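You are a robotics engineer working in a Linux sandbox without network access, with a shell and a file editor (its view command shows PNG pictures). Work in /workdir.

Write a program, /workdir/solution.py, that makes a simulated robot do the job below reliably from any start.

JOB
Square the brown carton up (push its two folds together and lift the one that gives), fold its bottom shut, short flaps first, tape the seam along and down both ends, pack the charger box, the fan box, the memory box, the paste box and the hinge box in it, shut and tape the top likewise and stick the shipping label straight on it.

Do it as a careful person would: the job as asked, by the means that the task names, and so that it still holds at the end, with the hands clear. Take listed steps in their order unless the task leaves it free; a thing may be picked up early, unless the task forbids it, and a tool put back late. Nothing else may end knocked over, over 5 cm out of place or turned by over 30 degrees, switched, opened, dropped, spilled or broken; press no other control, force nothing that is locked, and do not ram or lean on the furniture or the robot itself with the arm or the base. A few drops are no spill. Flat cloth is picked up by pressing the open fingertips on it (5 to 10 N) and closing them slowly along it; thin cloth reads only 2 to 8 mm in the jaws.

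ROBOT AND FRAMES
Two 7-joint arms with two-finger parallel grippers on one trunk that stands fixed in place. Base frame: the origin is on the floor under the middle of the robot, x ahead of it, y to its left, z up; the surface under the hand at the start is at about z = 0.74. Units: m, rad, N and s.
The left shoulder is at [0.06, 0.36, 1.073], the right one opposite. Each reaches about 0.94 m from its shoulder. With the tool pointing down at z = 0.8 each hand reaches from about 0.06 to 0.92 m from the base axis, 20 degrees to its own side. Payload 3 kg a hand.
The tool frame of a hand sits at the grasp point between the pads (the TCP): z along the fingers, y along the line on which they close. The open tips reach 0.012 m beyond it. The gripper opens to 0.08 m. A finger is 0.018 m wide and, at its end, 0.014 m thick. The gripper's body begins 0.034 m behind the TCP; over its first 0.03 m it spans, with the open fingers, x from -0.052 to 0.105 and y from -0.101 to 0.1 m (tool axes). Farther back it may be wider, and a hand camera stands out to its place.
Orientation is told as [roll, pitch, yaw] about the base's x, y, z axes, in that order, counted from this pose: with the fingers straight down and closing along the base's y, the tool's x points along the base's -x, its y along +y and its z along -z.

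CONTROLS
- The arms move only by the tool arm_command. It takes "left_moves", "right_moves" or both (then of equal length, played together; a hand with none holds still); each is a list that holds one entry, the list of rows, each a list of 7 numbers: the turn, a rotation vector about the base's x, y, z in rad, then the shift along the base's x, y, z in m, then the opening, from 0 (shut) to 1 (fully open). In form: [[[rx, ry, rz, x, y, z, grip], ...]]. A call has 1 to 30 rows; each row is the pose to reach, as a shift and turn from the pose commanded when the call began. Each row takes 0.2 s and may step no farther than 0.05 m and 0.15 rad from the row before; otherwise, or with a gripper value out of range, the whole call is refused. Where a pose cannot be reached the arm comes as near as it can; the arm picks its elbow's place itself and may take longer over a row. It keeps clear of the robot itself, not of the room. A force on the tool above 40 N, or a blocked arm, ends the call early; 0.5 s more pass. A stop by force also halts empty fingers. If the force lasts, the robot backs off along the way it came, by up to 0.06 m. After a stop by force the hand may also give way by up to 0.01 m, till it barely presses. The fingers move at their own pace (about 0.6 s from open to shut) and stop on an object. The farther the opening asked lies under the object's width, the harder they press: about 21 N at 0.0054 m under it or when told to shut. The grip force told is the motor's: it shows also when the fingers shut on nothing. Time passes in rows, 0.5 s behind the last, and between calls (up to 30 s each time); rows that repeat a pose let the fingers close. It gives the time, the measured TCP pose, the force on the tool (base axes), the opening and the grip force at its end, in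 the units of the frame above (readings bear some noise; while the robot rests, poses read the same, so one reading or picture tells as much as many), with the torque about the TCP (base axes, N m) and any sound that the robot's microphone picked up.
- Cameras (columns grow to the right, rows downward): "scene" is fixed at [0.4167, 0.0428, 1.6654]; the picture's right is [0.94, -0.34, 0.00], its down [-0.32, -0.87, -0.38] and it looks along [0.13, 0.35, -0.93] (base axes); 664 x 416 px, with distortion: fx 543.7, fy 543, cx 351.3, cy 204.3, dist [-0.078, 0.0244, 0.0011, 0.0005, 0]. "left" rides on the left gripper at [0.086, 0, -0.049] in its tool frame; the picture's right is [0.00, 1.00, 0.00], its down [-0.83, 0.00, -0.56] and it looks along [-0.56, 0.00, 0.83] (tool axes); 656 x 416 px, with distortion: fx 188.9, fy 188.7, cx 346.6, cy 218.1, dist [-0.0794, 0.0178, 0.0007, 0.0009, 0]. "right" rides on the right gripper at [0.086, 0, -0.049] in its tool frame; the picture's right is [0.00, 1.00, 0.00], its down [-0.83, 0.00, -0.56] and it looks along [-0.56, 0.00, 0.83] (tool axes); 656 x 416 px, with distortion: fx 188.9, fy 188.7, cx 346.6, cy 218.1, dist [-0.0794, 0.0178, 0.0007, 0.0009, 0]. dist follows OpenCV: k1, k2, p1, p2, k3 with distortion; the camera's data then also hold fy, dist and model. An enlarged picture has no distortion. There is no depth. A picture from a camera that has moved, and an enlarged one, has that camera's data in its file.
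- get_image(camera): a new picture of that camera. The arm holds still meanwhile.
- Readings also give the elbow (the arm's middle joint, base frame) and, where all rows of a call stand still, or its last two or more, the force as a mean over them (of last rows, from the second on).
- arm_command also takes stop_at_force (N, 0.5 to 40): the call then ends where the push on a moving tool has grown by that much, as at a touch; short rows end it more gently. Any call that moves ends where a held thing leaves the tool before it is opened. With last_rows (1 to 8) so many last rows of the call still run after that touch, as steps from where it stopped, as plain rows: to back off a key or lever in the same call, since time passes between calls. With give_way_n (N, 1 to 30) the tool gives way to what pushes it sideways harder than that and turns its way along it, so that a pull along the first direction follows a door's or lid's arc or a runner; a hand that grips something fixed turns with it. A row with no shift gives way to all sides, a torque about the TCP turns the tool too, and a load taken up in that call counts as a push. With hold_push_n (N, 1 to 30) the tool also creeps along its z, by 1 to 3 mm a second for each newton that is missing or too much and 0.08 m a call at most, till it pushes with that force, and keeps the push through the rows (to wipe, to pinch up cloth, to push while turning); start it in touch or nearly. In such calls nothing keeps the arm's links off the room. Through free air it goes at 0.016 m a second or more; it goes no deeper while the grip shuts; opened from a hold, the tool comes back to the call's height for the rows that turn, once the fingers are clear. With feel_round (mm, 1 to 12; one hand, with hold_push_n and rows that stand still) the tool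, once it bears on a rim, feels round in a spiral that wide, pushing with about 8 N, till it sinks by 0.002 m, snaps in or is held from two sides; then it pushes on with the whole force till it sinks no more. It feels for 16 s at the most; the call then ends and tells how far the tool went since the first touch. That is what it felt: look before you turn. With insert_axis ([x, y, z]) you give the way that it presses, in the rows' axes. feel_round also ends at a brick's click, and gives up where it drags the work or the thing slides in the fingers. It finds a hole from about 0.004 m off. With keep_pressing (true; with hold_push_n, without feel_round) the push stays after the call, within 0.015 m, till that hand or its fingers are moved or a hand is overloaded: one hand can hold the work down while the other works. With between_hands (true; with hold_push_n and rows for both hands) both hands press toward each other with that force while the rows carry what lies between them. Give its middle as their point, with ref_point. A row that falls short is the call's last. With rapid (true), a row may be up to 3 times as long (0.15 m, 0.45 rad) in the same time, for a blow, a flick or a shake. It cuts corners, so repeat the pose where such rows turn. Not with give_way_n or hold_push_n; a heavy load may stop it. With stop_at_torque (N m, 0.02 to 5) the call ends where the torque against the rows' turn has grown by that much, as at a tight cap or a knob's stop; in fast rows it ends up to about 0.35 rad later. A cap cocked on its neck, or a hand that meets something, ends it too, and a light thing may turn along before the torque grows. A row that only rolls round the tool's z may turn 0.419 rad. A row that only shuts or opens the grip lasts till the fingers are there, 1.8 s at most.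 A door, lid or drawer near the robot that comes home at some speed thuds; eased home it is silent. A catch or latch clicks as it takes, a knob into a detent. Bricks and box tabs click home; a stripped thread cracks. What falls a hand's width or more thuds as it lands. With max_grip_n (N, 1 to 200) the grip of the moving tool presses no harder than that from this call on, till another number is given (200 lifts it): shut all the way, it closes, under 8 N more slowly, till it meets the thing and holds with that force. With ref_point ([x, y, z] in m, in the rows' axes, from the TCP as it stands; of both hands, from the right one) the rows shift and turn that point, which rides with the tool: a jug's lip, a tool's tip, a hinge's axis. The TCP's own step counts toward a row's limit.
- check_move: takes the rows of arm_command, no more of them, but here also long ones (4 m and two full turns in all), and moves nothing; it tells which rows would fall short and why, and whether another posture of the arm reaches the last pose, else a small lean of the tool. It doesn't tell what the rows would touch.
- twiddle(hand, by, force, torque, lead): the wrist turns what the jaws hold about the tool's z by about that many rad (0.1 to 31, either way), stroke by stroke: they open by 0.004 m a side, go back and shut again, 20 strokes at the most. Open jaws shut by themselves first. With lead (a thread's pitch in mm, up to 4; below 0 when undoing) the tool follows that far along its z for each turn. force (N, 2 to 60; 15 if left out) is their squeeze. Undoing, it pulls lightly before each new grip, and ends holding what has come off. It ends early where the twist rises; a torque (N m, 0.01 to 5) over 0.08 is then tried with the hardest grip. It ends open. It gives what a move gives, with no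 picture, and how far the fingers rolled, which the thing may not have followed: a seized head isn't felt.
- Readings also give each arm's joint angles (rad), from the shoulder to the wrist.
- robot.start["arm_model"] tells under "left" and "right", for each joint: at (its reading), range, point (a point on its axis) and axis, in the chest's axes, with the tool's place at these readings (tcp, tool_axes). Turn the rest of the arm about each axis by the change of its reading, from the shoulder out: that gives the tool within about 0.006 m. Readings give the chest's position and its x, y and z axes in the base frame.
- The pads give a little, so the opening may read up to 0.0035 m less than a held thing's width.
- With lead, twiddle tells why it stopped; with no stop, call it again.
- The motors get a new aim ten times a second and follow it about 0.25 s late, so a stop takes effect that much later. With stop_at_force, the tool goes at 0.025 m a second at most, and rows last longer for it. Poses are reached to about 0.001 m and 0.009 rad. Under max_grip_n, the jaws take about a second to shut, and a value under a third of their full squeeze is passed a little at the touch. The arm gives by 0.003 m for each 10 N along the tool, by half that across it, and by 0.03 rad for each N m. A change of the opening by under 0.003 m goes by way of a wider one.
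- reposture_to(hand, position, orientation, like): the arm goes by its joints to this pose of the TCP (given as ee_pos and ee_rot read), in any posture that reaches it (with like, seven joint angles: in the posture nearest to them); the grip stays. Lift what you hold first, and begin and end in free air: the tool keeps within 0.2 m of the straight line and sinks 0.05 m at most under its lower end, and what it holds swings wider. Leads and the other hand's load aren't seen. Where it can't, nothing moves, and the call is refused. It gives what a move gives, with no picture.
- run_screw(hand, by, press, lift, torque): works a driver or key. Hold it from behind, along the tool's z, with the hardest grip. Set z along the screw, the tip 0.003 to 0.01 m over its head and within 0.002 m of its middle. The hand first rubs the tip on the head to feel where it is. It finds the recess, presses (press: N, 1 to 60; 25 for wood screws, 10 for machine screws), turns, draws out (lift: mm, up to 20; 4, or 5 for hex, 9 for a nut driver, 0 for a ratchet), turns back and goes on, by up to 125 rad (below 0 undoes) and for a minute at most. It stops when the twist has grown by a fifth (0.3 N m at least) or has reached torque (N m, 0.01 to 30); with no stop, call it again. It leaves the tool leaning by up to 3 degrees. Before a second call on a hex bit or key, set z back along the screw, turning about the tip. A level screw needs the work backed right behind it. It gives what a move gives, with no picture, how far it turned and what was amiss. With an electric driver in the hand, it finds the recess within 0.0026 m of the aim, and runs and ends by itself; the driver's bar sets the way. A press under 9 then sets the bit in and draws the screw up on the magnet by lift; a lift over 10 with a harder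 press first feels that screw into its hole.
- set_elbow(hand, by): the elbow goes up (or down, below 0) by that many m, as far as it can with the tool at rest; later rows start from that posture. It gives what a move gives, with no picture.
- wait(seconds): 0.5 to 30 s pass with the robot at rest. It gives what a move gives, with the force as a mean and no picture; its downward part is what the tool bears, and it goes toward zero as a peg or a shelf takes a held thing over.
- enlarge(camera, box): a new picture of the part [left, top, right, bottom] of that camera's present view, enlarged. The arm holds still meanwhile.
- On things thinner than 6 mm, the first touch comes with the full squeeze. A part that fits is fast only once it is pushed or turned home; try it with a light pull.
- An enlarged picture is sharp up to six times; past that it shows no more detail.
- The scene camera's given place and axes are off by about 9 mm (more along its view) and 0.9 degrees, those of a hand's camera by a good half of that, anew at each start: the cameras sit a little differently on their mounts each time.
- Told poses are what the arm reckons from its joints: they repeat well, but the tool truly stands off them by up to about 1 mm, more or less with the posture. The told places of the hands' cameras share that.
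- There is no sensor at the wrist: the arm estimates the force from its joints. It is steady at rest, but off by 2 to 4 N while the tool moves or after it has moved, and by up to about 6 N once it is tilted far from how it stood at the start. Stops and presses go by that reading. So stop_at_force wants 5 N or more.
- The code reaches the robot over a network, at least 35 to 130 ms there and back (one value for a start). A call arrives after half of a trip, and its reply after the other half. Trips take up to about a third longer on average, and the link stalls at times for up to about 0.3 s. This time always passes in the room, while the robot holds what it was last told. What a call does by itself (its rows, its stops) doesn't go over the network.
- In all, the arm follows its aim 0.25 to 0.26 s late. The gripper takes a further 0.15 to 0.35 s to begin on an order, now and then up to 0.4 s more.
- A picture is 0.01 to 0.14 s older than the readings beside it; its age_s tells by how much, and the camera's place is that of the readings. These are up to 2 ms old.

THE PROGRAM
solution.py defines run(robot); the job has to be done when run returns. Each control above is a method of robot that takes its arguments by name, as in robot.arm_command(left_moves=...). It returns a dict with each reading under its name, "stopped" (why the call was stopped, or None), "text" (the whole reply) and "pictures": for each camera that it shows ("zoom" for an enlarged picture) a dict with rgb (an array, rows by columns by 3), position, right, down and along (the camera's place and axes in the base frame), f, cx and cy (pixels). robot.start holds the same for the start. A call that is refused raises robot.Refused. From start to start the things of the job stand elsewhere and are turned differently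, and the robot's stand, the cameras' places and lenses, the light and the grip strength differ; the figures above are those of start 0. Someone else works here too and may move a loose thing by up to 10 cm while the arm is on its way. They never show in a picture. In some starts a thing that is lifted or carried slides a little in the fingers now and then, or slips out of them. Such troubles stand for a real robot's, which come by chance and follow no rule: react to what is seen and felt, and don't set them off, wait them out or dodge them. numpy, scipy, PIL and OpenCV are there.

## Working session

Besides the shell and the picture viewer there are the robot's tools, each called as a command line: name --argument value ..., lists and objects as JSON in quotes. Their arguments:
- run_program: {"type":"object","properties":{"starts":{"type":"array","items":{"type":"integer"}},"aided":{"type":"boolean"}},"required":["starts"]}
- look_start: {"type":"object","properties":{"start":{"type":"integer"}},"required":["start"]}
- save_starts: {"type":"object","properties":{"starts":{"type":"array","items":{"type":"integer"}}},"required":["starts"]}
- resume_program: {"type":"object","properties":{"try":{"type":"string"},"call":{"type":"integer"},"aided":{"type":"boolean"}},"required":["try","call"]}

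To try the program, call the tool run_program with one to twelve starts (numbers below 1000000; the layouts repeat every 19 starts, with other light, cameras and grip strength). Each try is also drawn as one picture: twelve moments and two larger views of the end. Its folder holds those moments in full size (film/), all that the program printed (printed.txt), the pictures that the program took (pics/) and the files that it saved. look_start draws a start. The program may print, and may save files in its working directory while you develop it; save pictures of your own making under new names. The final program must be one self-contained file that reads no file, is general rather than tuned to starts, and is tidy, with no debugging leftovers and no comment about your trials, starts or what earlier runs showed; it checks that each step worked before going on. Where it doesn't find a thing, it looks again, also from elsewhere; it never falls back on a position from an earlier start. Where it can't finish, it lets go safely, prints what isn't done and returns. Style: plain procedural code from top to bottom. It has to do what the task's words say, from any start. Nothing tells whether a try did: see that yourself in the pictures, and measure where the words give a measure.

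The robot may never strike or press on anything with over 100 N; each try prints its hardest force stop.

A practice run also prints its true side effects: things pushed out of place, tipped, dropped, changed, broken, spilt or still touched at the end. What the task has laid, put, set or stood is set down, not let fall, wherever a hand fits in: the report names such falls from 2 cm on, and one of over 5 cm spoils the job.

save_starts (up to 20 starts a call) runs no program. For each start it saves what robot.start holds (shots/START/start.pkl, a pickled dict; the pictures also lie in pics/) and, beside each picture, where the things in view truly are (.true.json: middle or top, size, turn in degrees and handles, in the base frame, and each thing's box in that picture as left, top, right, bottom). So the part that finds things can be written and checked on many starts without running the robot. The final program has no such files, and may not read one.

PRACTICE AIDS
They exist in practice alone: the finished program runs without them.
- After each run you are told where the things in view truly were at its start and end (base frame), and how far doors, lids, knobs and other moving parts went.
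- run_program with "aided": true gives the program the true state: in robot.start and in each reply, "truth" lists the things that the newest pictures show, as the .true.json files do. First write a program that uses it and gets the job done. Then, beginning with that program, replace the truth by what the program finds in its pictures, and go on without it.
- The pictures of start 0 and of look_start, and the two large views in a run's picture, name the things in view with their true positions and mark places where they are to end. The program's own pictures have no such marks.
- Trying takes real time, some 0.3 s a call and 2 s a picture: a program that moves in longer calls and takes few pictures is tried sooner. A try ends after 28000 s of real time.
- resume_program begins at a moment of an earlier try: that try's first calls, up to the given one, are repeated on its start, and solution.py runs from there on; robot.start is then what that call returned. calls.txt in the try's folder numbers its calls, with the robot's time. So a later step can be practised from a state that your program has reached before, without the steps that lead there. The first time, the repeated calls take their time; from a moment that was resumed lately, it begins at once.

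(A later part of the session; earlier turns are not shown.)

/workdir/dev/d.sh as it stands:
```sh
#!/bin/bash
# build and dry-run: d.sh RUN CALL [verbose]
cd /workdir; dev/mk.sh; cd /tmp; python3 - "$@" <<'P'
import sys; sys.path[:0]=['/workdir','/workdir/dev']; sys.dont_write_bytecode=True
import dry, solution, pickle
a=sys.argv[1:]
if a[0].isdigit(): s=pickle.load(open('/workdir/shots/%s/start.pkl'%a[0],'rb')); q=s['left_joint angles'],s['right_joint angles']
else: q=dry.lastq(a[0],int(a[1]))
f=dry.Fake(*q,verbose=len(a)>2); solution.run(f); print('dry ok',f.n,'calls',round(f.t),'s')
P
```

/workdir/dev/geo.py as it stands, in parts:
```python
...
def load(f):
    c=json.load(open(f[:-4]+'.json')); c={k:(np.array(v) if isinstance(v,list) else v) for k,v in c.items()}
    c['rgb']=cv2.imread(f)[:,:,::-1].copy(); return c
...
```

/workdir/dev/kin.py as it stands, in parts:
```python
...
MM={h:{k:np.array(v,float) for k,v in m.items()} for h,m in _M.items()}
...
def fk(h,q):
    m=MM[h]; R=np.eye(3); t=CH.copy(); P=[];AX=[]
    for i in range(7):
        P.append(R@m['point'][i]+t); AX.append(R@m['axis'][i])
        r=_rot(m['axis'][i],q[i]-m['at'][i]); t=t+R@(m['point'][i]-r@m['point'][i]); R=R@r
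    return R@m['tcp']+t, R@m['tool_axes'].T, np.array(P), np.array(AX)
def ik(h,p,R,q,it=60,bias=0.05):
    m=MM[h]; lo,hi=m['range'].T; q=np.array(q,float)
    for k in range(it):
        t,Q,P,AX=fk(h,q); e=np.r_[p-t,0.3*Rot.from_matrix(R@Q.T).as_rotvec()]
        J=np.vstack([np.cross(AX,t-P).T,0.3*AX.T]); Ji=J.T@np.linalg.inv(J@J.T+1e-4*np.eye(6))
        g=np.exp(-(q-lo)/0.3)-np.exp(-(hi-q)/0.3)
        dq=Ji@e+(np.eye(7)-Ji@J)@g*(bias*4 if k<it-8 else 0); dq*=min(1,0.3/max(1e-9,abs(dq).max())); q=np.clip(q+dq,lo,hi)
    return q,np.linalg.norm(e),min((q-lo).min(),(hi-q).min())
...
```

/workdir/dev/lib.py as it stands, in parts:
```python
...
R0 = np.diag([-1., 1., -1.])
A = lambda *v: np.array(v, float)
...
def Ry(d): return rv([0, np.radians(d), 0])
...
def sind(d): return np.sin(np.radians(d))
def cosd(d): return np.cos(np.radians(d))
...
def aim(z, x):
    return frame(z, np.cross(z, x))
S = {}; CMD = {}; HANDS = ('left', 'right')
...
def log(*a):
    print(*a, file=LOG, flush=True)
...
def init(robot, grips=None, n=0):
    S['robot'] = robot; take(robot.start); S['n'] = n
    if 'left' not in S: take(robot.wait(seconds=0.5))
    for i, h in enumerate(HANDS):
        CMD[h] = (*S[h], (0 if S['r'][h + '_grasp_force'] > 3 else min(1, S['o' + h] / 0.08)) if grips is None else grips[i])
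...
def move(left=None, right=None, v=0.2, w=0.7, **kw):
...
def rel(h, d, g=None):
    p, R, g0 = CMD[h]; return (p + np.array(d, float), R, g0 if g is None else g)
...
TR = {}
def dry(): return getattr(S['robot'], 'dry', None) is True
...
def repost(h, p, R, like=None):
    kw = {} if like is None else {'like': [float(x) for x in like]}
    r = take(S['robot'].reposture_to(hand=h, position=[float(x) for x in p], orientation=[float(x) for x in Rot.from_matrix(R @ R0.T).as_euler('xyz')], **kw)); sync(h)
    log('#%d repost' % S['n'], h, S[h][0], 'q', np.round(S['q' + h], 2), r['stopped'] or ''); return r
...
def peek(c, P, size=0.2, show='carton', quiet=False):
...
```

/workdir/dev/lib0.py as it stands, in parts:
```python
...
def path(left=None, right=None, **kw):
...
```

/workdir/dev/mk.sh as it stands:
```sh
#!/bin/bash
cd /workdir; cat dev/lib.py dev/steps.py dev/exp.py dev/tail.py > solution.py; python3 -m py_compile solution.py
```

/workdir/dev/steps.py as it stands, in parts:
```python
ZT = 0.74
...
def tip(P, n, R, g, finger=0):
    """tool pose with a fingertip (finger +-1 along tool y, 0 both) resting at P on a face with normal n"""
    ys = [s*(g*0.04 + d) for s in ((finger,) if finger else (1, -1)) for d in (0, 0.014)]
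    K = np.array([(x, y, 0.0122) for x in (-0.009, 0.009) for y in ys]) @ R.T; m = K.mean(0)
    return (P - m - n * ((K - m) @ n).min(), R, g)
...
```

```bash
cd /workdir && cat dev/dry.py dev/kin.py dev/geo.py dev/mont.py && ls runs && cat dev/exp.py && tail -20 runs/020*/log.txt
```

```text
"""kinematic dry run: Fake(q_left,q_right,off) stands in for robot; prints calls with small joint margins or clearances"""
import sys,re,inspect; sys.path.insert(0,'/workdir/dev')
import numpy as np
from kin import *
from kin import _M
R0=np.diag([-1.,1,-1])
def boxd(P,lo,hi): return np.linalg.norm(np.maximum(np.maximum(np.array(lo)-P,P-np.array(hi)),0),axis=1)
class Fake:
    class Refused(Exception): pass
    dry=True
    def __init__(s,ql,qr,off=(0,0),verbose=False,lim=0.12,clr=0.015):
        s.q={'left':np.array(ql,float),'right':np.array(qr,float)}; s.cmd={h:fk(h,s.q[h])[:2] for h in s.q}; s.g={h:1. for h in s.q}
        s.t=0; s.n=0; s.off=np.r_[off,0]; s.verbose=verbose; s.lim=lim; s.clr=clr; s.skip=set(); s.start=s.reply(); s.start['arm_model']=_M
    def reply(s):
        r={'stopped':None,'time_s':s.t,'text':'','pictures':{}}
        for h in s.q:
            p,R=s.cmd[h]; r.update({h+'_ee_pos':list(p),h+'_ee_rot':list(Rot.from_matrix(R@R0.T).as_euler('xyz')),h+'_joint angles':list(s.q[h]),h+'_force':[0,0,0],h+'_ft_torque':[0,0,0],h+'_opening':s.g[h]*.08,h+'_grasp_force':0})
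        return r
    def check(s,W):
        B={h:balls(h,s.q[h]) for h in s.q}; P={h:np.array([b[1] for b in B[h]]) for h in B}; r={h:np.array([b[2] for b in B[h]]) for h in B}
        def put(k,v,n):
            if k not in W or v<W[k][0]: W[k]=(v,n)
        for h in B:
            lo,hi=MM[h]['range'].T; m=np.minimum(s.q[h]-lo,hi-s.q[h]); put(h[0]+' joint',m.min(),'q%d'%(m.argmin()+1))
            Q=P[h]-s.off; L=Q.copy(); L[:,0]-=np.clip(Q[:,2]-.74,0,.27)*.45
            for k,d in (('wall',0.528-Q[:,1]),('table',boxd(Q,(.35,-1,0),(1.05,.54,.74))),('leaflet',boxd(L,(.8,-.07,.74),(.9,.35,1.005))),('feeder',boxd(Q,(.37,.335,.74),(.65,.53,.815))),
                        ('gun',np.minimum(boxd(Q,(.53,-.21,.74),(.71,-.09,.798)),boxd(Q,(.4,-.22,.74),(.53,-.17,.785)))),('equip',boxd(Q,(.65,-.8,.74),(1.05,-.3,.86))),('items',boxd(Q,(.6,-.08,.74),(.8,.5,.77)))):
                if k not in s.skip: d=d-r[h]; put(h[0]+' '+k,d.min(),B[h][d.argmin()][0])
            own=[i for i,b in enumerate(B[h]) if b[0] in('hand','cam')]; oth=[i for i,b in enumerate(B[h]) if b[0] in('upper','fore')]
            D=np.linalg.norm(P[h][own][:,None]-P[h][oth],axis=2)-r[h][own][:,None]-r[h][oth]; put(h[0]+' self',D.min(),'')
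        D=np.linalg.norm(P['left'][:,None]-P['right'],axis=2)-r['left'][:,None]-r['right']; i,j=np.unravel_index(D.argmin(),D.shape); put('arms',D.min(),B['left'][i][0]+'/'+B['right'][j][0])
    def report(s,W,what=''):
        bad=['%s %.3f %s'%(k,v,n) for k,(v,n) in W.items() if v<(s.lim if 'joint' in k else 0.08 if k=='arms' else s.clr)]
        st=[f for f in inspect.stack() if 'solution' in f.filename and f.function not in('move','B','<lambda>','grip','repost','run','both')] or [f for f in inspect.stack() if f.function=='run']
        if bad or s.verbose: print('#%d %s:%d'%(s.n,st[0].function,st[0].lineno) if st else s.n,what,'; '.join(bad),*((np.round(s.q['left'],1),np.round(s.q['right'],1)) if s.verbose else ()))
    def arm_command(s,left_moves=None,right_moves=None,**kw):
        s.n+=1; M={h:np.array(m[0]) for h,m in (('left',left_moves),('right',right_moves)) if m}; base=dict(s.cmd); W={}; msg=''
        for h,m in M.items():
            d=np.diff(np.vstack([np.zeros(6),m[:,:6]]),axis=0); Rs=Rot.from_rotvec(np.vstack([np.zeros(3),m[:,:3]]))
            if len(m)>30 or np.linalg.norm(d[:,3:],axis=1).max()>.05 or (Rs[1:]*Rs[:-1].inv()).magnitude().max()>.15 or m[:,6].min()<0 or m[:,6].max()>1: raise s.Refused('rows')
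        for i in range(len(next(iter(M.values())))):
            for h,m in M.items():
                p=base[h][0]+m[i,3:6]; R=Rot.from_rotvec(m[i,:3]).as_matrix()@base[h][1]; s.g[h]=m[i,6]
                s.q[h],e,_=ik(h,p,R,s.q[h],it=4,bias=0); s.cmd[h]=(p,R)
                if e>0.004: msg='SHORT %s row %d by %.3f'%(h,i+1,e)
            s.check(W); s.t+=.2
        s.t+=.7; s.report(W,msg); return s.reply()
    def reposture_to(s,hand,position,orientation,like=None):
        s.n+=1; R=Rot.from_euler('xyz',orientation).as_matrix()@R0; p=np.array(position); q0=s.q[hand]
        q,e,_=ik(hand,p,R,q0 if like is None else like,it=60,bias=0); W={}
        for k in np.linspace(0,1,12): s.q[hand]=q0+(q-q0)*k; s.check(W)
        s.cmd[hand]=(p,R); s.t+=3; s.report(W,'repost'+(' FAILS' if e>.003 else '')); return s.reply()
    def wait(s,seconds): s.n+=1; s.t+=seconds; return s.reply()
def lastq(run,call):
    q={}
    for l in open('/workdir/runs/%s/log.txt'%run):
        m=re.match(r'#(\d+) (?:t\d+|repost) (\w).* q \[([^\]]*)\]',l)
        if m and int(m[1])<=call: q[m[2]]=np.array(m[3].split(),float)
    return q['l'],q['r']
import numpy as np, pickle
from scipy.spatial.transform import Rotation as Rot
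_M = pickle.load(open('/workdir/shots/1/start.pkl','rb'))['arm_model']
def _rot(a,t):
    K=np.array([[0,-a[2],a[1]],[a[2],0,-a[0]],[-a[1],a[0],0]]); return np.eye(3)+np.sin(t)*K+(1-np.cos(t))*K@K
MM={h:{k:np.array(v,float) for k,v in m.items()} for h,m in _M.items()}
for m in MM.values(): m['axis']/=np.linalg.norm(m['axis'],axis=1)[:,None]
CH=np.array([0,0,1.073])
def fk(h,q):
    m=MM[h]; R=np.eye(3); t=CH.copy(); P=[];AX=[]
    for i in range(7):
        P.append(R@m['point'][i]+t); AX.append(R@m['axis'][i])
        r=_rot(m['axis'][i],q[i]-m['at'][i]); t=t+R@(m['point'][i]-r@m['point'][i]); R=R@r
    return R@m['tcp']+t, R@m['tool_axes'].T, np.array(P), np.array(AX)
def ik(h,p,R,q,it=60,bias=0.05):
    m=MM[h]; lo,hi=m['range'].T; q=np.array(q,float)
    for k in range(it):
        t,Q,P,AX=fk(h,q); e=np.r_[p-t,0.3*Rot.from_matrix(R@Q.T).as_rotvec()]
        J=np.vstack([np.cross(AX,t-P).T,0.3*AX.T]); Ji=J.T@np.linalg.inv(J@J.T+1e-4*np.eye(6))
        g=np.exp(-(q-lo)/0.3)-np.exp(-(hi-q)/0.3)
        dq=Ji@e+(np.eye(7)-Ji@J)@g*(bias*4 if k<it-8 else 0); dq*=min(1,0.3/max(1e-9,abs(dq).max())); q=np.clip(q+dq,lo,hi)
    return q,np.linalg.norm(e),min((q-lo).min(),(hi-q).min())
def allik(h,p,R,n=25,seed=0):
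    rng=np.random.default_rng(seed); lo,hi=MM[h]['range'].T; out=[]
    for i in range(n):
        q0=rng.uniform(lo,hi); q0[:4]=MM[h]['at'][:4]+rng.normal(0,.4,4)
        q,e,mg=ik(h,np.array(p,float),R,q0)
        if e<1e-3 and not any(abs(q-o[0]).max()<0.6 for o in out): out.append((q,mg,fk(h,q)[2][3]))
    return sorted(out,key=lambda o:-o[1])
def _meet(p,a,q,b):
    t=np.linalg.lstsq(np.c_[a,-b],q-p,rcond=None)[0]; return p+a*t[0], q+b*t[1]
def balls(h,q,side=-1):
    """rough ball model: list of (name, centre, radius)"""
    t,R,P,AX=fk(h,q)
    w,_=_meet(P[4],AX[4],P[5],AX[5]); _,f7=_meet(P[5],AX[5],P[6],AX[6]); el,f4=_meet(P[3],AX[3],P[4],AX[4]); sh,_=_meet(P[0],AX[0],P[1],AX[1])
    u=(w-f4)/np.linalg.norm(w-f4); s=AX[5]*side; z=R[:,2]; B=[]
    def cap(n,a,b,r,k=5): B.extend((n,a+(b-a)*i/(k-1),r) for i in range(k))
    cap('upper',sh,el,0.06); cap('elbow',el-AX[3]*.055,el+AX[3]*.055,0.058,3)
    cap('fore',f4,w-u*0.2,0.056); cap('fore',w-u*0.2+s*0.06,w+s*0.09,0.033,6); cap('wrist',w+s*0.0,w+s*0.08,0.05,3)
    cap('wrist',w,f7,0.046,3); cap('flange',f7-z*0.04,f7+z*0.075,0.045)
    for d in (0.06,0.085): cap('hand',t-z*d-R[:,1]*0.075,t-z*d+R[:,1]*0.075,0.027,7)
    cap('cam',t-z*0.058+R[:,0]*0.09,t-z*0.1+R[:,0]*0.04,0.022,3)
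    return B
import numpy as np, cv2, json
def load(f):
    c=json.load(open(f[:-4]+'.json')); c={k:(np.array(v) if isinstance(v,list) else v) for k,v in c.items()}
    c['rgb']=cv2.imread(f)[:,:,::-1].copy(); return c
def proj(c,P):
    P=np.asarray(P,float); d=P-c['position']; z=d@c['along']; x=d@c['right']/z; y=d@c['down']/z
    if 'dist' in c:
        k1,k2,p1,p2,k3=c['dist']; r2=x*x+y*y; s=1+k1*r2+k2*r2*r2+k3*r2**3
        x,y=x*s+2*p1*x*y+p2*(r2+2*x*x),y*s+p1*(r2+2*y*y)+2*p2*x*y
    return np.stack([c['f']*x+c['cx'],c.get('fy',c['f'])*y+c['cy']],-1)
def ray(c,uv):
    K=np.array([[c['f'],0,c['cx']],[0,c.get('fy',c['f']),c['cy']],[0,0,1.]])
    n=cv2.undistortPointsIter(np.array(uv,float).reshape(-1,1,2),K,np.array(c.get('dist',np.zeros(5)),float),None,None,(3,50,1e-9)).reshape(-1,2)
    return n[:,:1]*c['right']+n[:,1:]*c['down']+c['along']
def atz(c,uv,z):
    d=ray(c,uv); return c['position']+d*((z-c['position'][2])/d[:,2:])
def ortho(c,o,ex,ey,xr,yr,res,grid=0.01):
    xs=np.arange(xr[0],xr[1],res); ys=np.arange(yr[1],yr[0],-res)
    P=np.array(o)+xs[None,:,None]*np.array(ex)+ys[:,None,None]*np.array(ey)
    uv=proj(c,P).astype(np.float32); im=cv2.remap(c['rgb'],uv[...,0],uv[...,1],cv2.INTER_LINEAR)[:,:,::-1].copy()
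    if grid:
        ov=im.copy()
        for x in np.arange(np.ceil(xr[0]/grid)*grid,xr[1],grid):
            u=int(round((x-xr[0])/res)); cv2.line(ov,(u,0),(u,9999),(255,255,0),1); cv2.putText(im,'%d'%round(x*1000),(u+1,10),0,.35,(0,255,255),1)
        for y in np.arange(np.ceil(yr[0]/grid)*grid,yr[1],grid):
            u=int(round((yr[1]-y)/res)); cv2.line(ov,(0,u),(9999,u),(255,255,0),1); cv2.putText(im,'%d'%round(y*1000),(1,u-1),0,.35,(0,255,255),1)
        im=cv2.addWeighted(im,.8,ov,.2,0)
    return im
import sys,cv2,numpy as np,glob,os
# usage: mont.py out cols scale files...  (hand pictures are turned upright with suffix :r)
out,cols,sc=sys.argv[1],int(sys.argv[2]),float(sys.argv[3])
ims=[]
for f in sys.argv[4:]:
    r=f.endswith(':r'); f=f[:-2] if r else f
    for g in sorted(glob.glob(f)):
        i=cv2.imread(g)
        if r: i=i[::-1,::-1]
        W,H=int(664*sc),int(416*sc); k=min(W/i.shape[1],H/i.shape[0])
        i=cv2.resize(i,None,fx=k,fy=k,interpolation=cv2.INTER_AREA if k<1 else cv2.INTER_CUBIC)
        c=np.zeros((H,W,3),np.uint8); c[:i.shape[0],:i.shape[1]]=i[:H,:W]
        cv2.putText(c,os.path.basename(g)[:-4],(3,14),0,0.5,(0,0,0),3);cv2.putText(c,os.path.basename(g)[:-4],(3,14),0,0.5,(0,255,255),1)
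        ims.append(c)
while len(ims)%cols: ims.append(ims[0]*0)
cv2.imwrite(out,np.vstack([np.hstack(ims[k:k+cols]) for k in range(0,len(ims),cols)]))
002_start1
003_start1
004_start1
005_start1
006_start1
007_start1
008_start1
009_start1
010_start13
011_start13
012_start13
013_start13
014_start13
015_start13
016_start13
017_start13
018_start13
019_start13
020_start13
def run(robot):
    init(robot, (.75, 0), 93)
    c = A(0.498, 0.062, ZT); top = 0.9088
    move(left=rel('left', (0, 0.1, 0.12)), right=rel('right', (0, -0.05, 0.12))); sync('left')
    G = Rz(10); p = A(0.552, -0.161, 0.769) + G @ gp
    move(right=[(p + 0.3*Z, G @ R0), (p + 0.03*Z, G @ R0)]); move(right=(p + 0.001*Z, G @ R0), v=0.03); grip('right', 0.55); move(right=(p + 0.2*Z, G @ R0)); pic('right', show='gun')
    move(right=[(A(0.33, -0.1, 1.0), R0), (A(0.30, 0.062, 0.92), Ry(-10) @ R0)]); peek('right', c + A(-0.11, 0, 0.13), 0.2)
    move(left=[(A(0.6, 0.15, 1.05), Rz(90) @ R0), (A(0.68, 0.062, 1.05), Rz(179) @ R0), (A(0.67, 0.062, 0.9), Rz(179) @ R0)]); peek('left', c + A(0.11, 0, 0.13), 0.2)
    move(left=rel('left', 0.15*Z), right=rel('right', (0.1, -0.25, 0.1))); peek('left', c + A(0, 0, 0.17), 0.3)
    move(left=[(A(0.6, 0.15, 1.05), Rz(90) @ R0), (A(0.5, 0.25, 1.05), R0)]); peek('scene', c + A(0, 0, 0.13), 0.45)
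#94 t180 l p [0.5696 0.1613 1.0379] err [-1.7 -0.6 -3.5] 0.3 F [0.6, -1.0, -1.4] o 0.0602 q [-1.56 -0.44  1.78  1.96  0.49  1.31  0.01] 
#94 t180 r p [0.2546 0.0101 1.1276] err [ 0.9 -0.3 -0.3] 0.1 F [0.7, 1.2, -3.6] o 0.0218 q [ 0.86 -0.69  0.01  2.93  2.19  0.93 -0.04] 
#95 t185 r p [ 0.5141 -0.1855  0.8004] err [ 0.5 -0.5 -0.6] 0.1 F [0.3, 0.5, -4.4] o 0.0218 q [ 0.38  0.36 -0.01  2.43  0.01  0.35  0.18] 
#96 t187 r p [ 0.5139 -0.1856  0.7726] err [ 0.3 -0.6  0.6] 0.1 F [0.2, 0.7, -4.2] o 0.0218 q [ 0.38  0.44 -0.01  2.41  0.01  0.29  0.18] 
#97 t188 r p [ 0.5146 -0.185   0.7715] err [ 1.   0.  -0.5] 0.1 F [0.9, 1.6, -1.0] o 0.0439 q [ 0.38  0.44 -0.01  2.41  0.01  0.29  0.18] 
#98 t190 r p [ 0.5144 -0.1853  0.9708] err [ 0.8 -0.3 -0.2] 0.2 F [-1.3, 1.3, -2.1] o 0.0439 q [ 0.37 -0.04 -0.    2.4  -0.    0.78  0.19] 
  pic#99 bbf=90.3 btf=0.5 bw=92.6 fbf=90.3 lw=87.4 rbf=90.8 rw=87.4
      C [0.5, 0.141, 0.861] yaw -179.0 tilt 90 [0.816, 0.907]
      C inside [0.501, 0.064, 0.901] yaw -179.0 tilt None 
      red tape gun [0.553, -0.16, 0.769] yaw 10.0 tilt 0 [0.74, 0.798]
#100 t193 r p [0.3009 0.0602 0.9199] err [ 0.9 -1.8 -0.1] 0.3 F [0.1, 1.0, -0.4] o 0.0439 q [ 0.56  0.04  0.5   2.49 -0.32  0.55  1.34] 
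  peek#102 bbf=90.3 btf=0.5 bw=92.6 fbf=90.3 ftf=1.3 lw=87.4 rbf=90.8 rtf=-0.0 rw=87.4
      C [0.5, 0.141, 0.861] yaw -179.0 tilt 90 [0.816, 0.907] 
      C inside [0.501, 0.064, 0.901] yaw -179.0 tilt None  
#103 t198 l p [0.6354 0.112  1.0496] err [-34.6  50.  149.6] 50.6 F [0.2, 1.3, 0.3] o 0.0602 q [-1.62 -0.98  1.59  1.72  0.99  1.48  2.07] 
     left hand out of reach, approached as far as the arm can row 18 (row 18: the arm would meet the other arm; short by 0.008 m and 0.105 rad)
ABORT move failed
```

```bash
cd /workdir && ls runs/020*/ runs/020*/pics runs/020*/film && cat runs/020*/printed.txt | tail -60; nproc; free -g
```

```text
runs/020_start13/:
calls.txt
film
film.png
log.txt
pics
printed.txt
solution.py

runs/020_start13/film:
00_148s.png
01_158s.png
02_158s.png
03_168s.png
04_168s.png
05_177s.png
06_177s.png
07_187s.png
08_187s.png
09_198s.png
10_198s.png
11_198s.png

runs/020_start13/pics:
122_left.json
122_left.png
129_right.json
129_right.png
131_right.json
131_right.png
132_zoom.json
132_zoom.png
2
               total        used        free      shared  buff/cache   available
Mem:               3           0           3           0           0           3
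Swap:              0           0           0
```

View /workdir/runs/020_start13/film.png

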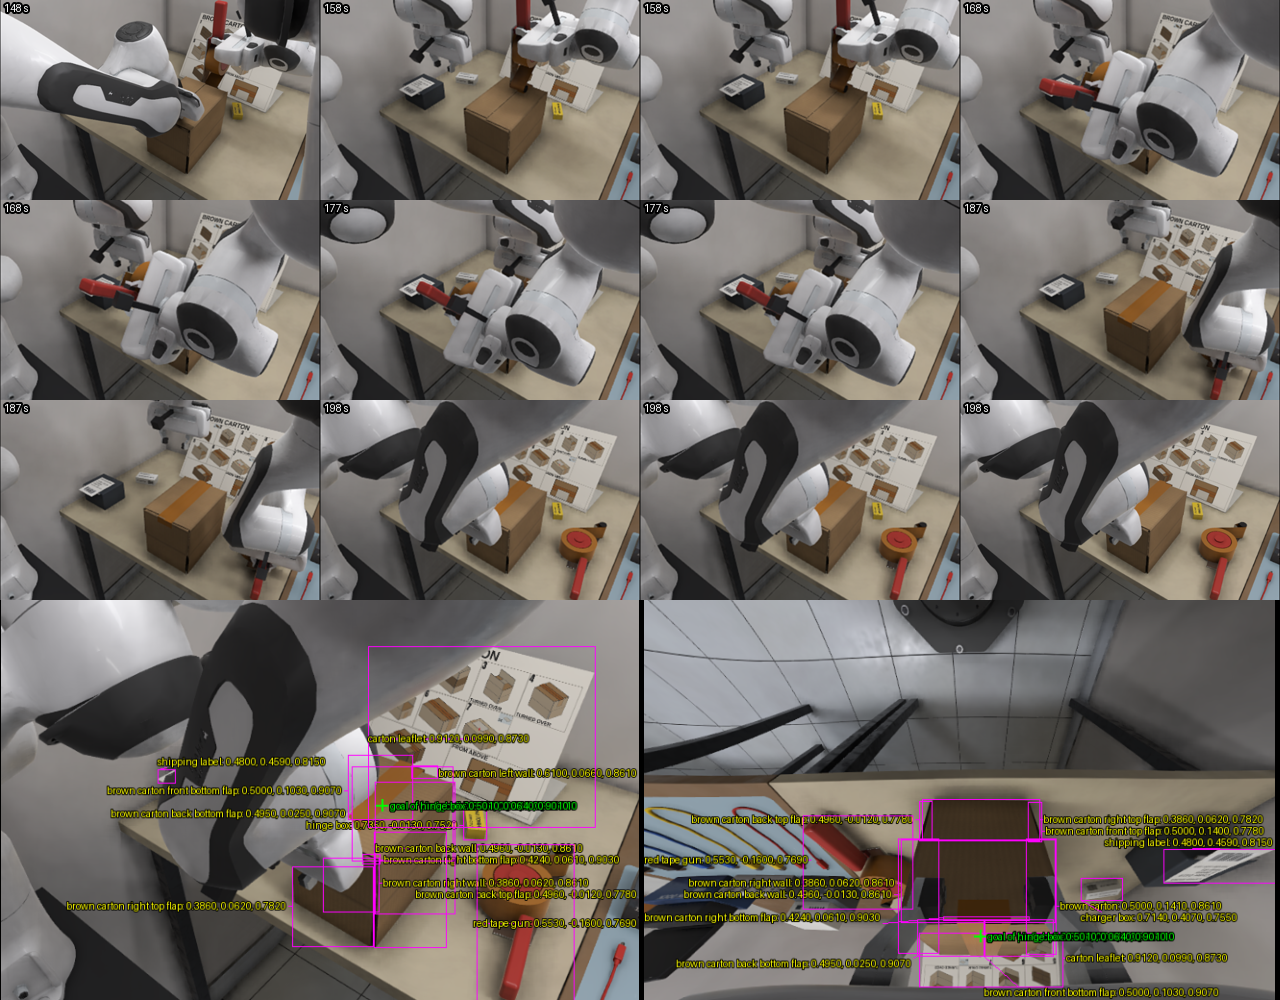

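```bash
cd /workdir && cat >> dev/steps.py <<'E'
def flip(c, c2, top=0.9088):
    def P(s, m, turn, t, out):
        D = Ry(turn); R = D @ aim(A(0, -s*cosd(t), -sind(t)), -Z)
        return tip(m + s*(0.0785 + out)*Y, s*Y, R, 1)
    def B(*K, **kw): return move(left=[P(1, *k) for k in K], right=[P(-1, *k) for k in K], **kw)
    a = A(c[0], c[1], top - 0.06); b = A(c2[0], c2[1], ZT + 0.06); m = A(c[0], c[1] - 0.02, 0.94); sq = -0.0035
    B((a + 0.12*Z, 0, 40, 0.07), (a + 0.02*Z, 0, 18, 0.02), (a, 0, 18, 0.012)); peek('scene', a, 0.7)
    B((a, 0, 18, sq), v=0.02)
    B((a + 0.04*Z, 0, 12, sq), (m, 0, 6, sq), (m, 0, 0, sq), (m, 90, 0, sq)); peek('scene', a, 0.7)
    B((m, 180, 0, sq), *[(m + (b + 0.01*Z - m)*k, 180, -28*k, sq) for k in (.25, .5, .75, 1)]); peek('scene', a, 0.7)
    B((b, 180, -28, sq), v=0.02); B((b, 180, -28, 0.008), v=0.02)
    B((b + 0.04*Z, 180, -28, 0.03), (b + 0.2*Z, 180, -60, 0.05)); peek('scene', a, 0.7, show='gun feeder')
E
cat > dev/exp.py <<'E'
def run(robot):
    init(robot, (.75, .55), 99)
    c = A(0.498, 0.064, ZT)
    move(left=(c + A(0, 0.17, 0.27), aim(-Z, Y), 1), right=(c + A(0, -0.17, 0.27), aim(-Z, -Y), 1))
    flip(c, A(0.46, 0.085, ZT))
E
dev/d.sh 020_start13 99 v
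cat > /tmp/lay.py <<'E'
import json,glob,numpy as np,cv2
ims=[]
for s in range(19):
    T={}
    for f in glob.glob('/workdir/shots/%d/pics/*.true.json'%s)+glob.glob('/workdir/shots/%d/*.true.json'%s):
        for t in json.load(open(f))['things']: T[t['name']]=t
    g=T.get('red tape gun'); off=np.array(g['centre'][:2])-[.552,-.161] if g else np.zeros(2)
    im=np.full((230,330,3),255,np.uint8); px=lambda p:(int((0.55-p[1])*400),int((0.9-p[0])*400))
    cv2.rectangle(im,px((.35,.54)),px((1.05,-.26)),(0,0,0),1)
    for n,t in T.items():
        if 'brown' in n or 'centre' not in t or 'size' not in t: continue
        c=np.array(t['centre'][:2])-off; a=np.radians(t.get('yaw',0)); u=np.array([np.cos(a),np.sin(a)]); v=np.array([-u[1],u[0]]); l,w=t['size'][:2]
        col={'charger':(120,120,120),'fan':(255,0,0),'memory':(0,160,0),'paste':(0,120,255),'hinge':(0,200,200)}.get(n.split()[0],(0,0,0))
        cv2.polylines(im,[np.array([px(c+u*l/2*i+v*w/2*j) for i,j in((1,1),(1,-1),(-1,-1),(-1,1))])],True,col,2 if 'box' in n else 1)
    cv2.rectangle(im,px((.46-.11,.085-.075)),px((.46+.11,.085+.075)),(40,80,160),1)
    cv2.putText(im,'%d %.2f %.2f'%(s,*off),(100,215),0,.45,(0,0,255),1); ims.append(im)
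ims.append(ims[0]*0)
cv2.imwrite('/workdir/v/a.png',np.vstack([np.hstack(ims[k:k+4]) for k in range(0,20,4)]))
E
python3 /tmp/lay.py
```

```text
#1 run:241   [-0.7 -0.3  1.   2.4  0.4  0.9 -1.6] [ 0.5 -0.   0.   2.3  0.   0.9 -1. ]
#2 flip:232  l wall -0.012 elbow; r gun 0.010 cam [-0.5  0.5  0.6  2.4  1.4  1.  -2.8] [ 0.4  0.5 -0.1  2.3  1.8  1.2 -2.7]
#3 flip:233  l wall -0.011 elbow; r gun 0.010 cam [-0.5  0.5  0.6  2.4  1.4  1.  -2.8] [ 0.5  0.5 -0.1  2.3  1.8  1.2 -2.7]
#4 flip:234  l wall -0.012 elbow; r gun 0.014 cam [-0.6  0.4  0.7  2.4  1.5  1.3 -1.2] [ 0.3  0.4 -0.   2.4  1.8  1.5 -1.2]
#5 flip:235  l wall -0.009 elbow [-0.5  0.4  0.6  2.5  1.4  0.9  0.3] [0.5 0.5 0.1 2.3 1.9 0.9 0.4]
#6 flip:236  l wall 0.004 elbow [-0.5  0.5  0.6  2.5  1.4  0.8  0.3] [0.5 0.5 0.1 2.3 1.9 0.9 0.3]
#7 flip:236  l wall 0.000 elbow; r gun 0.014 hand [-0.5  0.5  0.5  2.5  1.4  0.9  0.3] [0.4 0.5 0.  2.3 1.9 0.9 0.3]
#8 flip:237  l wall 0.004 elbow [-0.5 -0.4  0.6  2.6  0.9  1.   1.1] [ 0.5 -0.1  0.1  2.5  0.8  0.7  1.5]
dry ok 8 calls 20 s
```

View /workdir/v/a.png

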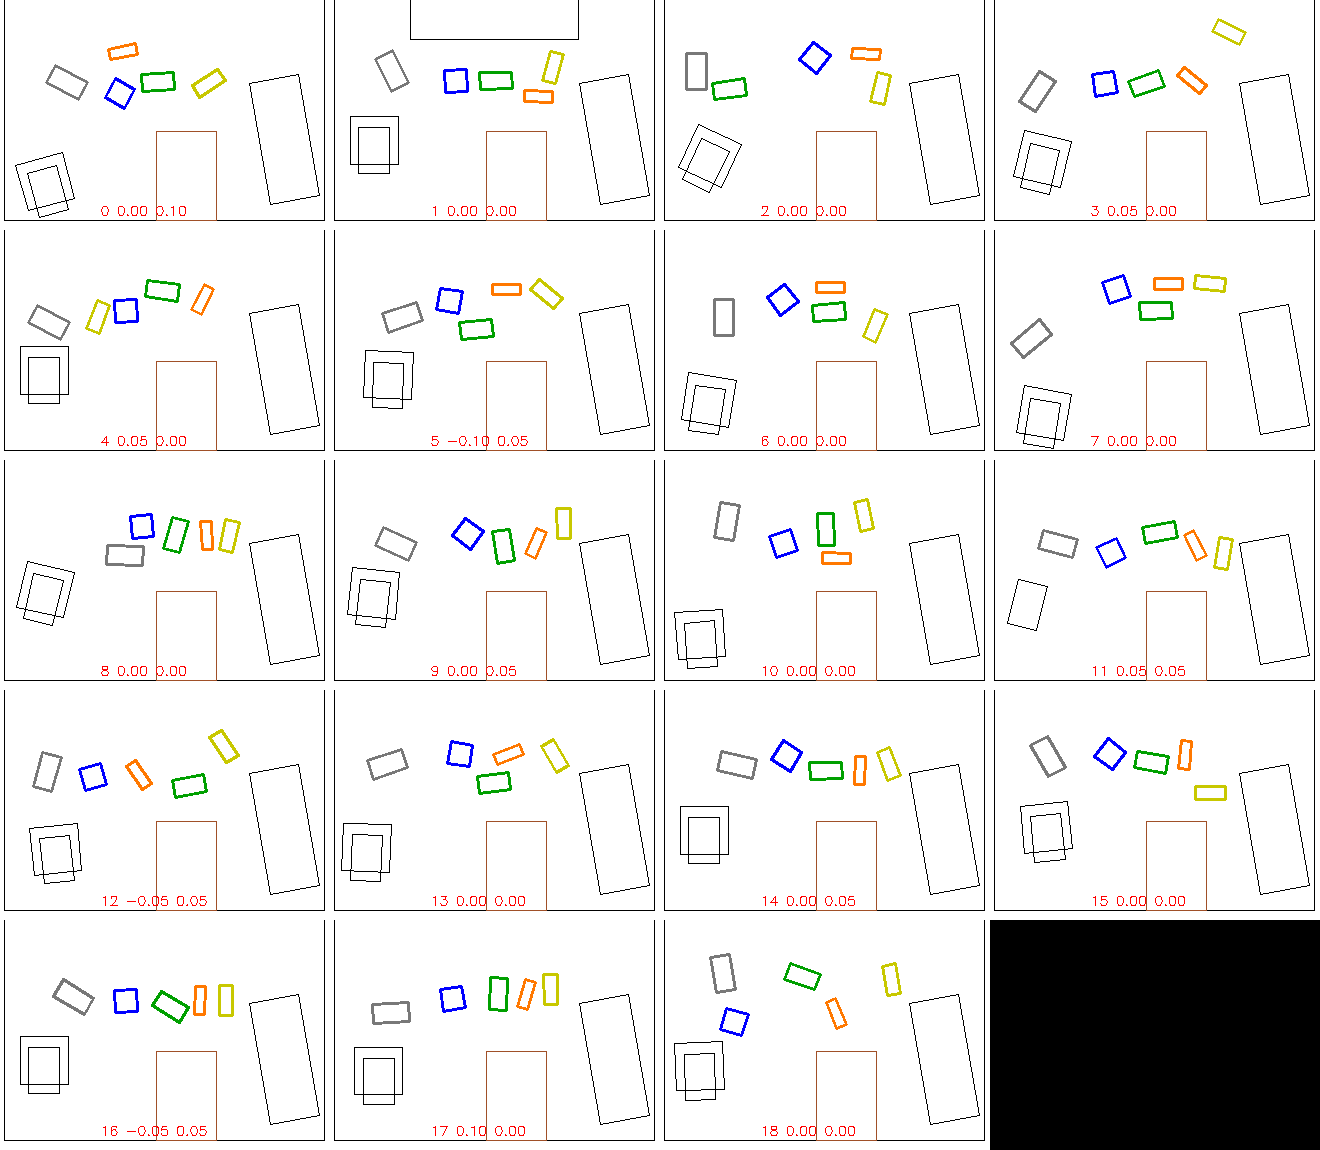

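```bash
cd /workdir && cat > /tmp/sw.py <<'E'
import sys; sys.path[:0]=['/workdir/dev','/workdir']
import os; os.chdir('/tmp')
from kin import *; from solution import aim,A,X,Y,Z,R0,Rz,sind,cosd
np.set_printoptions(precision=2,suppress=True)
print(MM['left']['range'].T, MM['left']['axis'])
for name,p,R,q0 in (('home',A(.45,.27,1.02),R0,[-.2,-.4,0,2.6,0,.85,0]),('flip',A(.498,.155,.85),aim(A(0,-cosd(18),-sind(18)),-Z),[-.5,.5,.6,2.4,1.4,1,-2.8])):
  for d in (-1.5,-1,-.5,0,.5,1,1.5):
    q=np.array(q0); q[0]+=q[2]-d; q[2]=d
    q,e,m=ik('left',p,R,q,bias=0); print(name,d,q,'%.3f %.2f'%(e,m),fk('left',q)[2][3])
E
python3 /tmp/sw.py
```

```text
[[-2.86 -1.73 -2.86  0.1  -2.86 -0.58 -3.65]
 [ 2.86  1.73  2.86  3.04  2.86  3.12  2.08]] [[ 0.    0.   -1.  ]
 [-0.21  0.98  0.  ]
 [ 0.61  0.13 -0.78]
 [-0.21  0.98 -0.  ]
 [-0.89 -0.19  0.4 ]
 [-0.21  0.98  0.  ]
 [-0.   -0.    1.  ]]
home -1.5 [ 0.88 -0.48 -0.65  2.6  -0.34  0.96  0.5 ] 0.000 0.43 [0.04 0.46 1.38]
home -1 [ 0.73 -0.43 -0.5   2.61 -0.25  0.94  0.43] 0.000 0.43 [0.04 0.43 1.39]
home -0.5 [ 0.41 -0.39 -0.19  2.61 -0.09  0.91  0.3 ] 0.000 0.42 [0.02 0.39 1.4 ]
home 0 [ 0.01 -0.39  0.22  2.61  0.11  0.92  0.14] 0.000 0.42 [0.01 0.34 1.4 ]
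home 0.5 [-0.39 -0.46  0.61  2.6   0.32  0.95 -0.02] 0.000 0.43 [0.   0.29 1.39]
home 1 [-0.65 -0.57  0.85  2.59  0.5   1.02 -0.16] 0.000 0.45 [-0.    0.23  1.37]
home 1.5 [-0.72 -0.62  0.92  2.58  0.56  1.05 -0.21] 0.000 0.45 [-0.    0.22  1.36]
flip -1.5 [ 0.95  0.64 -0.87  2.39  1.79  1.66 -2.76] 0.000 0.64 [0.25 0.21 1.3 ]
flip -1 [ 0.81  0.56 -0.74  2.39  1.73  1.57 -2.77] 0.000 0.65 [0.25 0.24 1.31]
flip -0.5 [ 0.47  0.45 -0.39  2.39  1.63  1.4  -2.79] 0.000 0.65 [0.26 0.29 1.32]
flip 0 [ 0.03  0.42  0.06  2.39  1.53  1.23 -2.79] 0.000 0.65 [0.26 0.35 1.33]
flip 0.5 [-0.42  0.48  0.51  2.39  1.42  1.05 -2.77] 0.000 0.65 [0.27 0.41 1.32]
flip 1 [-0.77  0.62  0.86  2.4   1.27  0.85 -2.73] 0.000 0.64 [0.27 0.47 1.3 ]
flip 1.5 [-0.87  0.7   0.96  2.41  1.19  0.76 -2.69] 0.000 0.63 [0.27 0.5  1.28]
```

```bash
cd /workdir && cat >> dev/steps.py <<'E'
def up_truth(c, az=0):
    if dry(): return c, az
    peek('scene', c + 0.1*Z, 0.6, quiet=True); t = TR['C inside']
    c = A(*t['top'][:2], ZT); az = (t['yaw'] + 90) % 180 - 90; log('   carton at', c, az, ' '.join('%s=%s' % (''.join(w[0] for w in n.split()[1:]), t['now']) for n, t in sorted(TR.items()) if 'now' in t and 'top' in n)); return c, az
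def splay(c, amax):
    def P(s, a, dz=0):
        R = aim(A(0, -s*sind(15), -cosd(15)), s*Y); d = A(0, s*sind(a), cosd(a)); n = A(0, -s*cosd(a), sind(a))
        return tip(A(c[0], c[1] + s*0.0768, 0.831 + dz) + 0.06*d + 0.002*n, n, R, 0.4)
    def B(*K, **kw): return move(left=[P(1, *k) for k in K], right=[P(-1, *k) for k in K], **kw)
    B((-12, 0.05), (-12,), *[(a,) for a in np.linspace(0, amax, 8)]); up_truth(c)
    B((amax/2,), (10, 0.06)); up_truth(c)
E
cat > dev/exp.py <<'E'
def run(robot):
    init(robot, (.75, .55), 99)
    c = A(0.498, 0.064, ZT)
    repost('left', c + A(0, 0.17, 0.29), aim(-Z, Y), [0.3, -0.2, 0, 2.4, 0, 0.9, -1.3])
    move(left=rel('left', 0*Z, 1), right=(c + A(0, -0.17, 0.27), aim(-Z, -Y), 1))
    c2 = A(0.44, 0.095, ZT); flip(c, c2)
    c, az = up_truth(c2); splay(c, 58)
E
dev/d.sh 020_start13 99 v
```

```text
#1 run:252 repost  [ 0.3 -0.2 -0.   2.4 -0.   0.9 -1.3] [ 0.4 -0.  -0.   2.4 -0.   0.8  0.2]
#2 run:253   [ 0.3 -0.2 -0.   2.4 -0.   0.9 -1.3] [ 0.5 -0.   0.   2.3  0.   0.9 -1. ]
#3 flip:232  r gun 0.010 cam [ 0.4  0.4 -0.3  2.4  1.6  1.4 -2.8] [ 0.4  0.5 -0.1  2.3  1.8  1.2 -2.7]
#4 flip:233  r gun 0.010 cam [ 0.4  0.4 -0.3  2.4  1.6  1.4 -2.8] [ 0.5  0.5 -0.1  2.3  1.8  1.2 -2.7]
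#5 flip:234  r gun 0.014 cam [ 0.3  0.3 -0.3  2.4  1.7  1.6 -1.2] [ 0.3  0.4 -0.   2.4  1.8  1.5 -1.2]
#6 flip:235   [ 0.4  0.4 -0.3  2.5  1.6  1.2  0.3] [0.5 0.4 0.1 2.4 1.9 0.9 0.3]
#7 flip:236   [ 0.4  0.4 -0.3  2.5  1.6  1.2  0.2] [0.5 0.5 0.1 2.3 1.9 0.9 0.3]
#8 flip:236  l feeder 0.012 flange [ 0.4  0.4 -0.3  2.5  1.6  1.2  0.2] [0.5 0.5 0.1 2.4 1.9 0.9 0.3]
#9 flip:237   [ 0.4 -0.4 -0.2  2.7  0.6  0.8  1.3] [ 0.5 -0.2  0.1  2.5  0.8  0.6  1.6]
#10 splay:247  arms 0.036 hand/hand [ 0.8 -0.1 -0.5  2.7  0.5  0.5 -1.6] [ 0.6  0.1  0.2  2.4  0.4  0.4 -1.2]
#11 splay:247   [ 0.8 -0.1 -0.5  2.7  0.5  0.4 -1.7] [ 0.5  0.2  0.2  2.5  0.5  0.4 -1.3]
#12 splay:248   [ 0.8 -0.3 -0.4  2.7  0.2  0.6 -1.4] [ 0.6  0.   0.2  2.4  0.3  0.6 -1.1]
dry ok 12 calls 32 s
```

```bash
cd /workdir && python3 - <<'E'
s=open('dev/steps.py').read()
s=s.replace("R = aim(A(0, -s*sind(15), -cosd(15)), s*Y); d = A(0, s*sind(a)","R = aim(A(0, -s*sind(20), -cosd(20)), s*Y); d = A(0, s*sind(a)")
s=s.replace("    B((-12, 0.05), (-12,), *[(a,) for a in np.linspace(0, amax, 8)])","    move(left=[(c + A(0, 0.17, 0.27), R) for R in (R0, aim(-Z, Y))], right=[(c + A(0, -0.17, 0.27), R) for R in (R0, aim(-Z, -Y))])\n    B((-8, 0.05), (-8,), *[(a,) for a in np.linspace(0, amax, 8)])")
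open('dev/steps.py','w').write(s)
E
dev/d.sh 020_start13 99
```

```text
#3 flip:232  r gun 0.010 cam
#4 flip:233  r gun 0.010 cam
#5 flip:234  r gun 0.014 cam
#8 flip:236  l feeder 0.012 flange
#10 splay:247  l wall -0.014 elbow
#11 splay:248  l wall -0.010 elbow
#12 splay:249  l wall 0.001 elbow
dry ok 12 calls 33 s
```

```bash
cd /workdir && cat >> dev/lib.py <<'E'
def straighten(h):
    q = S['q' + h].copy(); q[0] += q[2]; q[2] = 0
    r = repost(h, *CMD[h][:2], q); log('   elbow', r.get(h + '_elbow'))
E
python3 - <<'E'
s=open('/workdir/dev/steps.py').read()
s=s.replace("for R in (R0, aim(-Z, -Y))])\n","for R in (R0, aim(-Z, -Y))]); straighten('left')\n")
s=s.replace("    move(left=[(c + A(0, 0.17, 0.27), R) for R in (R0, aim(-Z, Y))]","    straighten('left'); move(left=[(c + A(0, 0.17, 0.27), R) for R in (R0, aim(-Z, Y))]")
open('/workdir/dev/steps.py','w').write(s)
E
dev/d.sh 020_start13 99 v | tail -7
```

```text
#9 flip:240   [ 0.4 -0.4 -0.2  2.7  0.6  0.8  1.3] [ 0.5 -0.2  0.1  2.5  0.8  0.6  1.6]
#10 straighten:128 repost  [ 0.2 -0.4 -0.   2.7  0.7  0.9  1.3] [ 0.5 -0.2  0.1  2.5  0.8  0.6  1.6]
#11 splay:250  l wall 0.012 elbow [ 0.5 -0.4 -0.3  2.7 -0.1  0.9 -1.2] [ 0.6 -0.1  0.   2.4  0.   0.9 -0.9]
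#12 straighten:128 repost l wall 0.012 elbow [ 0.3 -0.4 -0.   2.7 -0.   0.9 -1.3] [ 0.6 -0.1  0.   2.4  0.   0.9 -0.9]
#13 splay:251   [ 0.5 -0.1 -0.2  2.7  0.8  0.5 -1.9] [ 0.6  0.2  0.1  2.5  0.8  0.4 -1.6]
#14 splay:252   [ 0.5 -0.2 -0.2  2.7  0.5  0.6 -1.6] [ 0.7  0.   0.   2.4  0.5  0.5 -1.2]
dry ok 14 calls 39 s
```

resume_program --try "020_start13" --call 99 --aided true

```text
start 13: the program ran to its end; ended at 227 s after 22 calls; force stops 0; side effects: none; picture: runs/021_start13/film.png
truly, at the start (base frame, m): brown carton middle [0.477, 0.163, 0.742], turned -69.0 degrees; charger box middle [0.714, 0.407, 0.755], turned -72.0 degrees; brown carton inside top [0.44, 0.149, 0.818], turned -69.0 degrees; fan box middle [0.739, 0.224, 0.751], turned -98.0 degrees; memory box middle [0.667, 0.14, 0.749], turned -83.0 degrees; paste box middle [0.739, 0.104, 0.752], turned -70.0 degrees; hinge box middle [0.735, -0.013, 0.752], turned 29.0 degrees; shipping label middle [0.48, 0.459, 0.815], turned -92.0 degrees; label feeder middle [0.506, 0.458, 0.777], turned -92.0 degrees; brown carton left top flap middle [0.538, 0.225, 0.748], turned to 0.0 degrees (shut 90.0, open 0.0); brown carton left wall middle [0.464, 0.196, 0.748], turned to 2.0 degrees (shut 90.0, open 0.0); brown carton back top flap middle [0.609, 0.054, 0.751], turned to 0.0 degrees (shut 90.0, open 0.0); brown carton front top flap middle [0.555, 0.194, 0.742], turned to 0.0 degrees (shut 90.0, open 0.0); brown carton left bottom flap middle [0.389, 0.167, 0.748], turned to 0.0 degrees (shut 90.0, open 0.0); brown carton back wall middle [0.531, 0.024, 0.751], turned to 178.0 degrees (shut 90.0, open 0.0); red tape gun middle [0.552, -0.161, 0.769], turned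 10.0 degrees
truly, at the end (base frame, m): brown carton middle [0.436, 0.176, 0.787], turned 0.0 degrees; charger box middle [0.714, 0.407, 0.755], turned -72.0 degrees; brown carton inside top [0.436, 0.099, 0.748], turned 0.0 degrees; fan box middle [0.739, 0.224, 0.751], turned -98.0 degrees; memory box middle [0.667, 0.14, 0.749], turned -83.0 degrees; paste box middle [0.739, 0.104, 0.752], turned -70.0 degrees; hinge box middle [0.735, -0.013, 0.752], turned 29.0 degrees; shipping label middle [0.48, 0.459, 0.815], turned -92.0 degrees; brown carton front top flap middle [0.436, 0.192, 0.868], turned to -25.4 degrees (shut 90.0, open 0.0); brown carton back top flap middle [0.442, 0.004, 0.867], turned to -27.4 degrees (shut 90.0, open 0.0); brown carton left top flap middle [0.327, 0.098, 0.867], turned to 0.0 degrees (shut 90.0, open 0.0); brown carton right top flap middle [0.551, 0.099, 0.867], turned to -0.0 degrees (shut 90.0, open 0.0); brown carton back wall middle [0.442, 0.022, 0.787], turned to 92.6 degrees (shut 90.0, open 0.0); brown carton left wall middle [0.327, 0.098, 0.787], turned to 87.4 degrees (shut 90.0, open 0.0); brown carton right wall middle [0.551, 0.099, 0.787], turned to 87.4 degrees (shut 90.0, open 0.0); brown carton front bottom flap middle [0.436, 0.137, 0.742], turned to 90.3 degrees (shut 90.0, open 0.0)
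truly, parts that move: brown carton left top flap turns from 90 (shut) to 0 (open) degrees: 0 at the start, 0 to 0 on the way, 0 at the end; brown carton left wall turns from 90 (shut) to 0 (open) degrees: 2 at the start, 2 to 87.4 on the way, 87.4 at the end; brown carton back top flap turns from 90 (shut) to 0 (open) degrees: 0 at the start, -59.2 to 0.5 on the way, -27.4 at the end; brown carton front top flap turns from 90 (shut) to 0 (open) degrees: 0 at the start, -55.6 to 1.2 on the way, -25.4 at the end; brown carton left bottom flap turns from 90 (shut) to 0 (open) degrees: 0 at the start, 0 to 90.2 on the way, 90 at the end; brown carton back wall turns from 90 (shut) to 0 (open) degrees: 178 at the start, 92.6 to 178 on the way, 92.6 at the end; brown carton front bottom flap turns from 90 (shut) to 0 (open) degrees: 90.3 at the start, 90.3 to 90.3 on the way, 90.3 at the end; brown carton back bottom flap turns from 90 (shut) to 0 (open) degrees: 90.3 at the start, 90.2 to 90.3 on the way, 90.2 at the end
```

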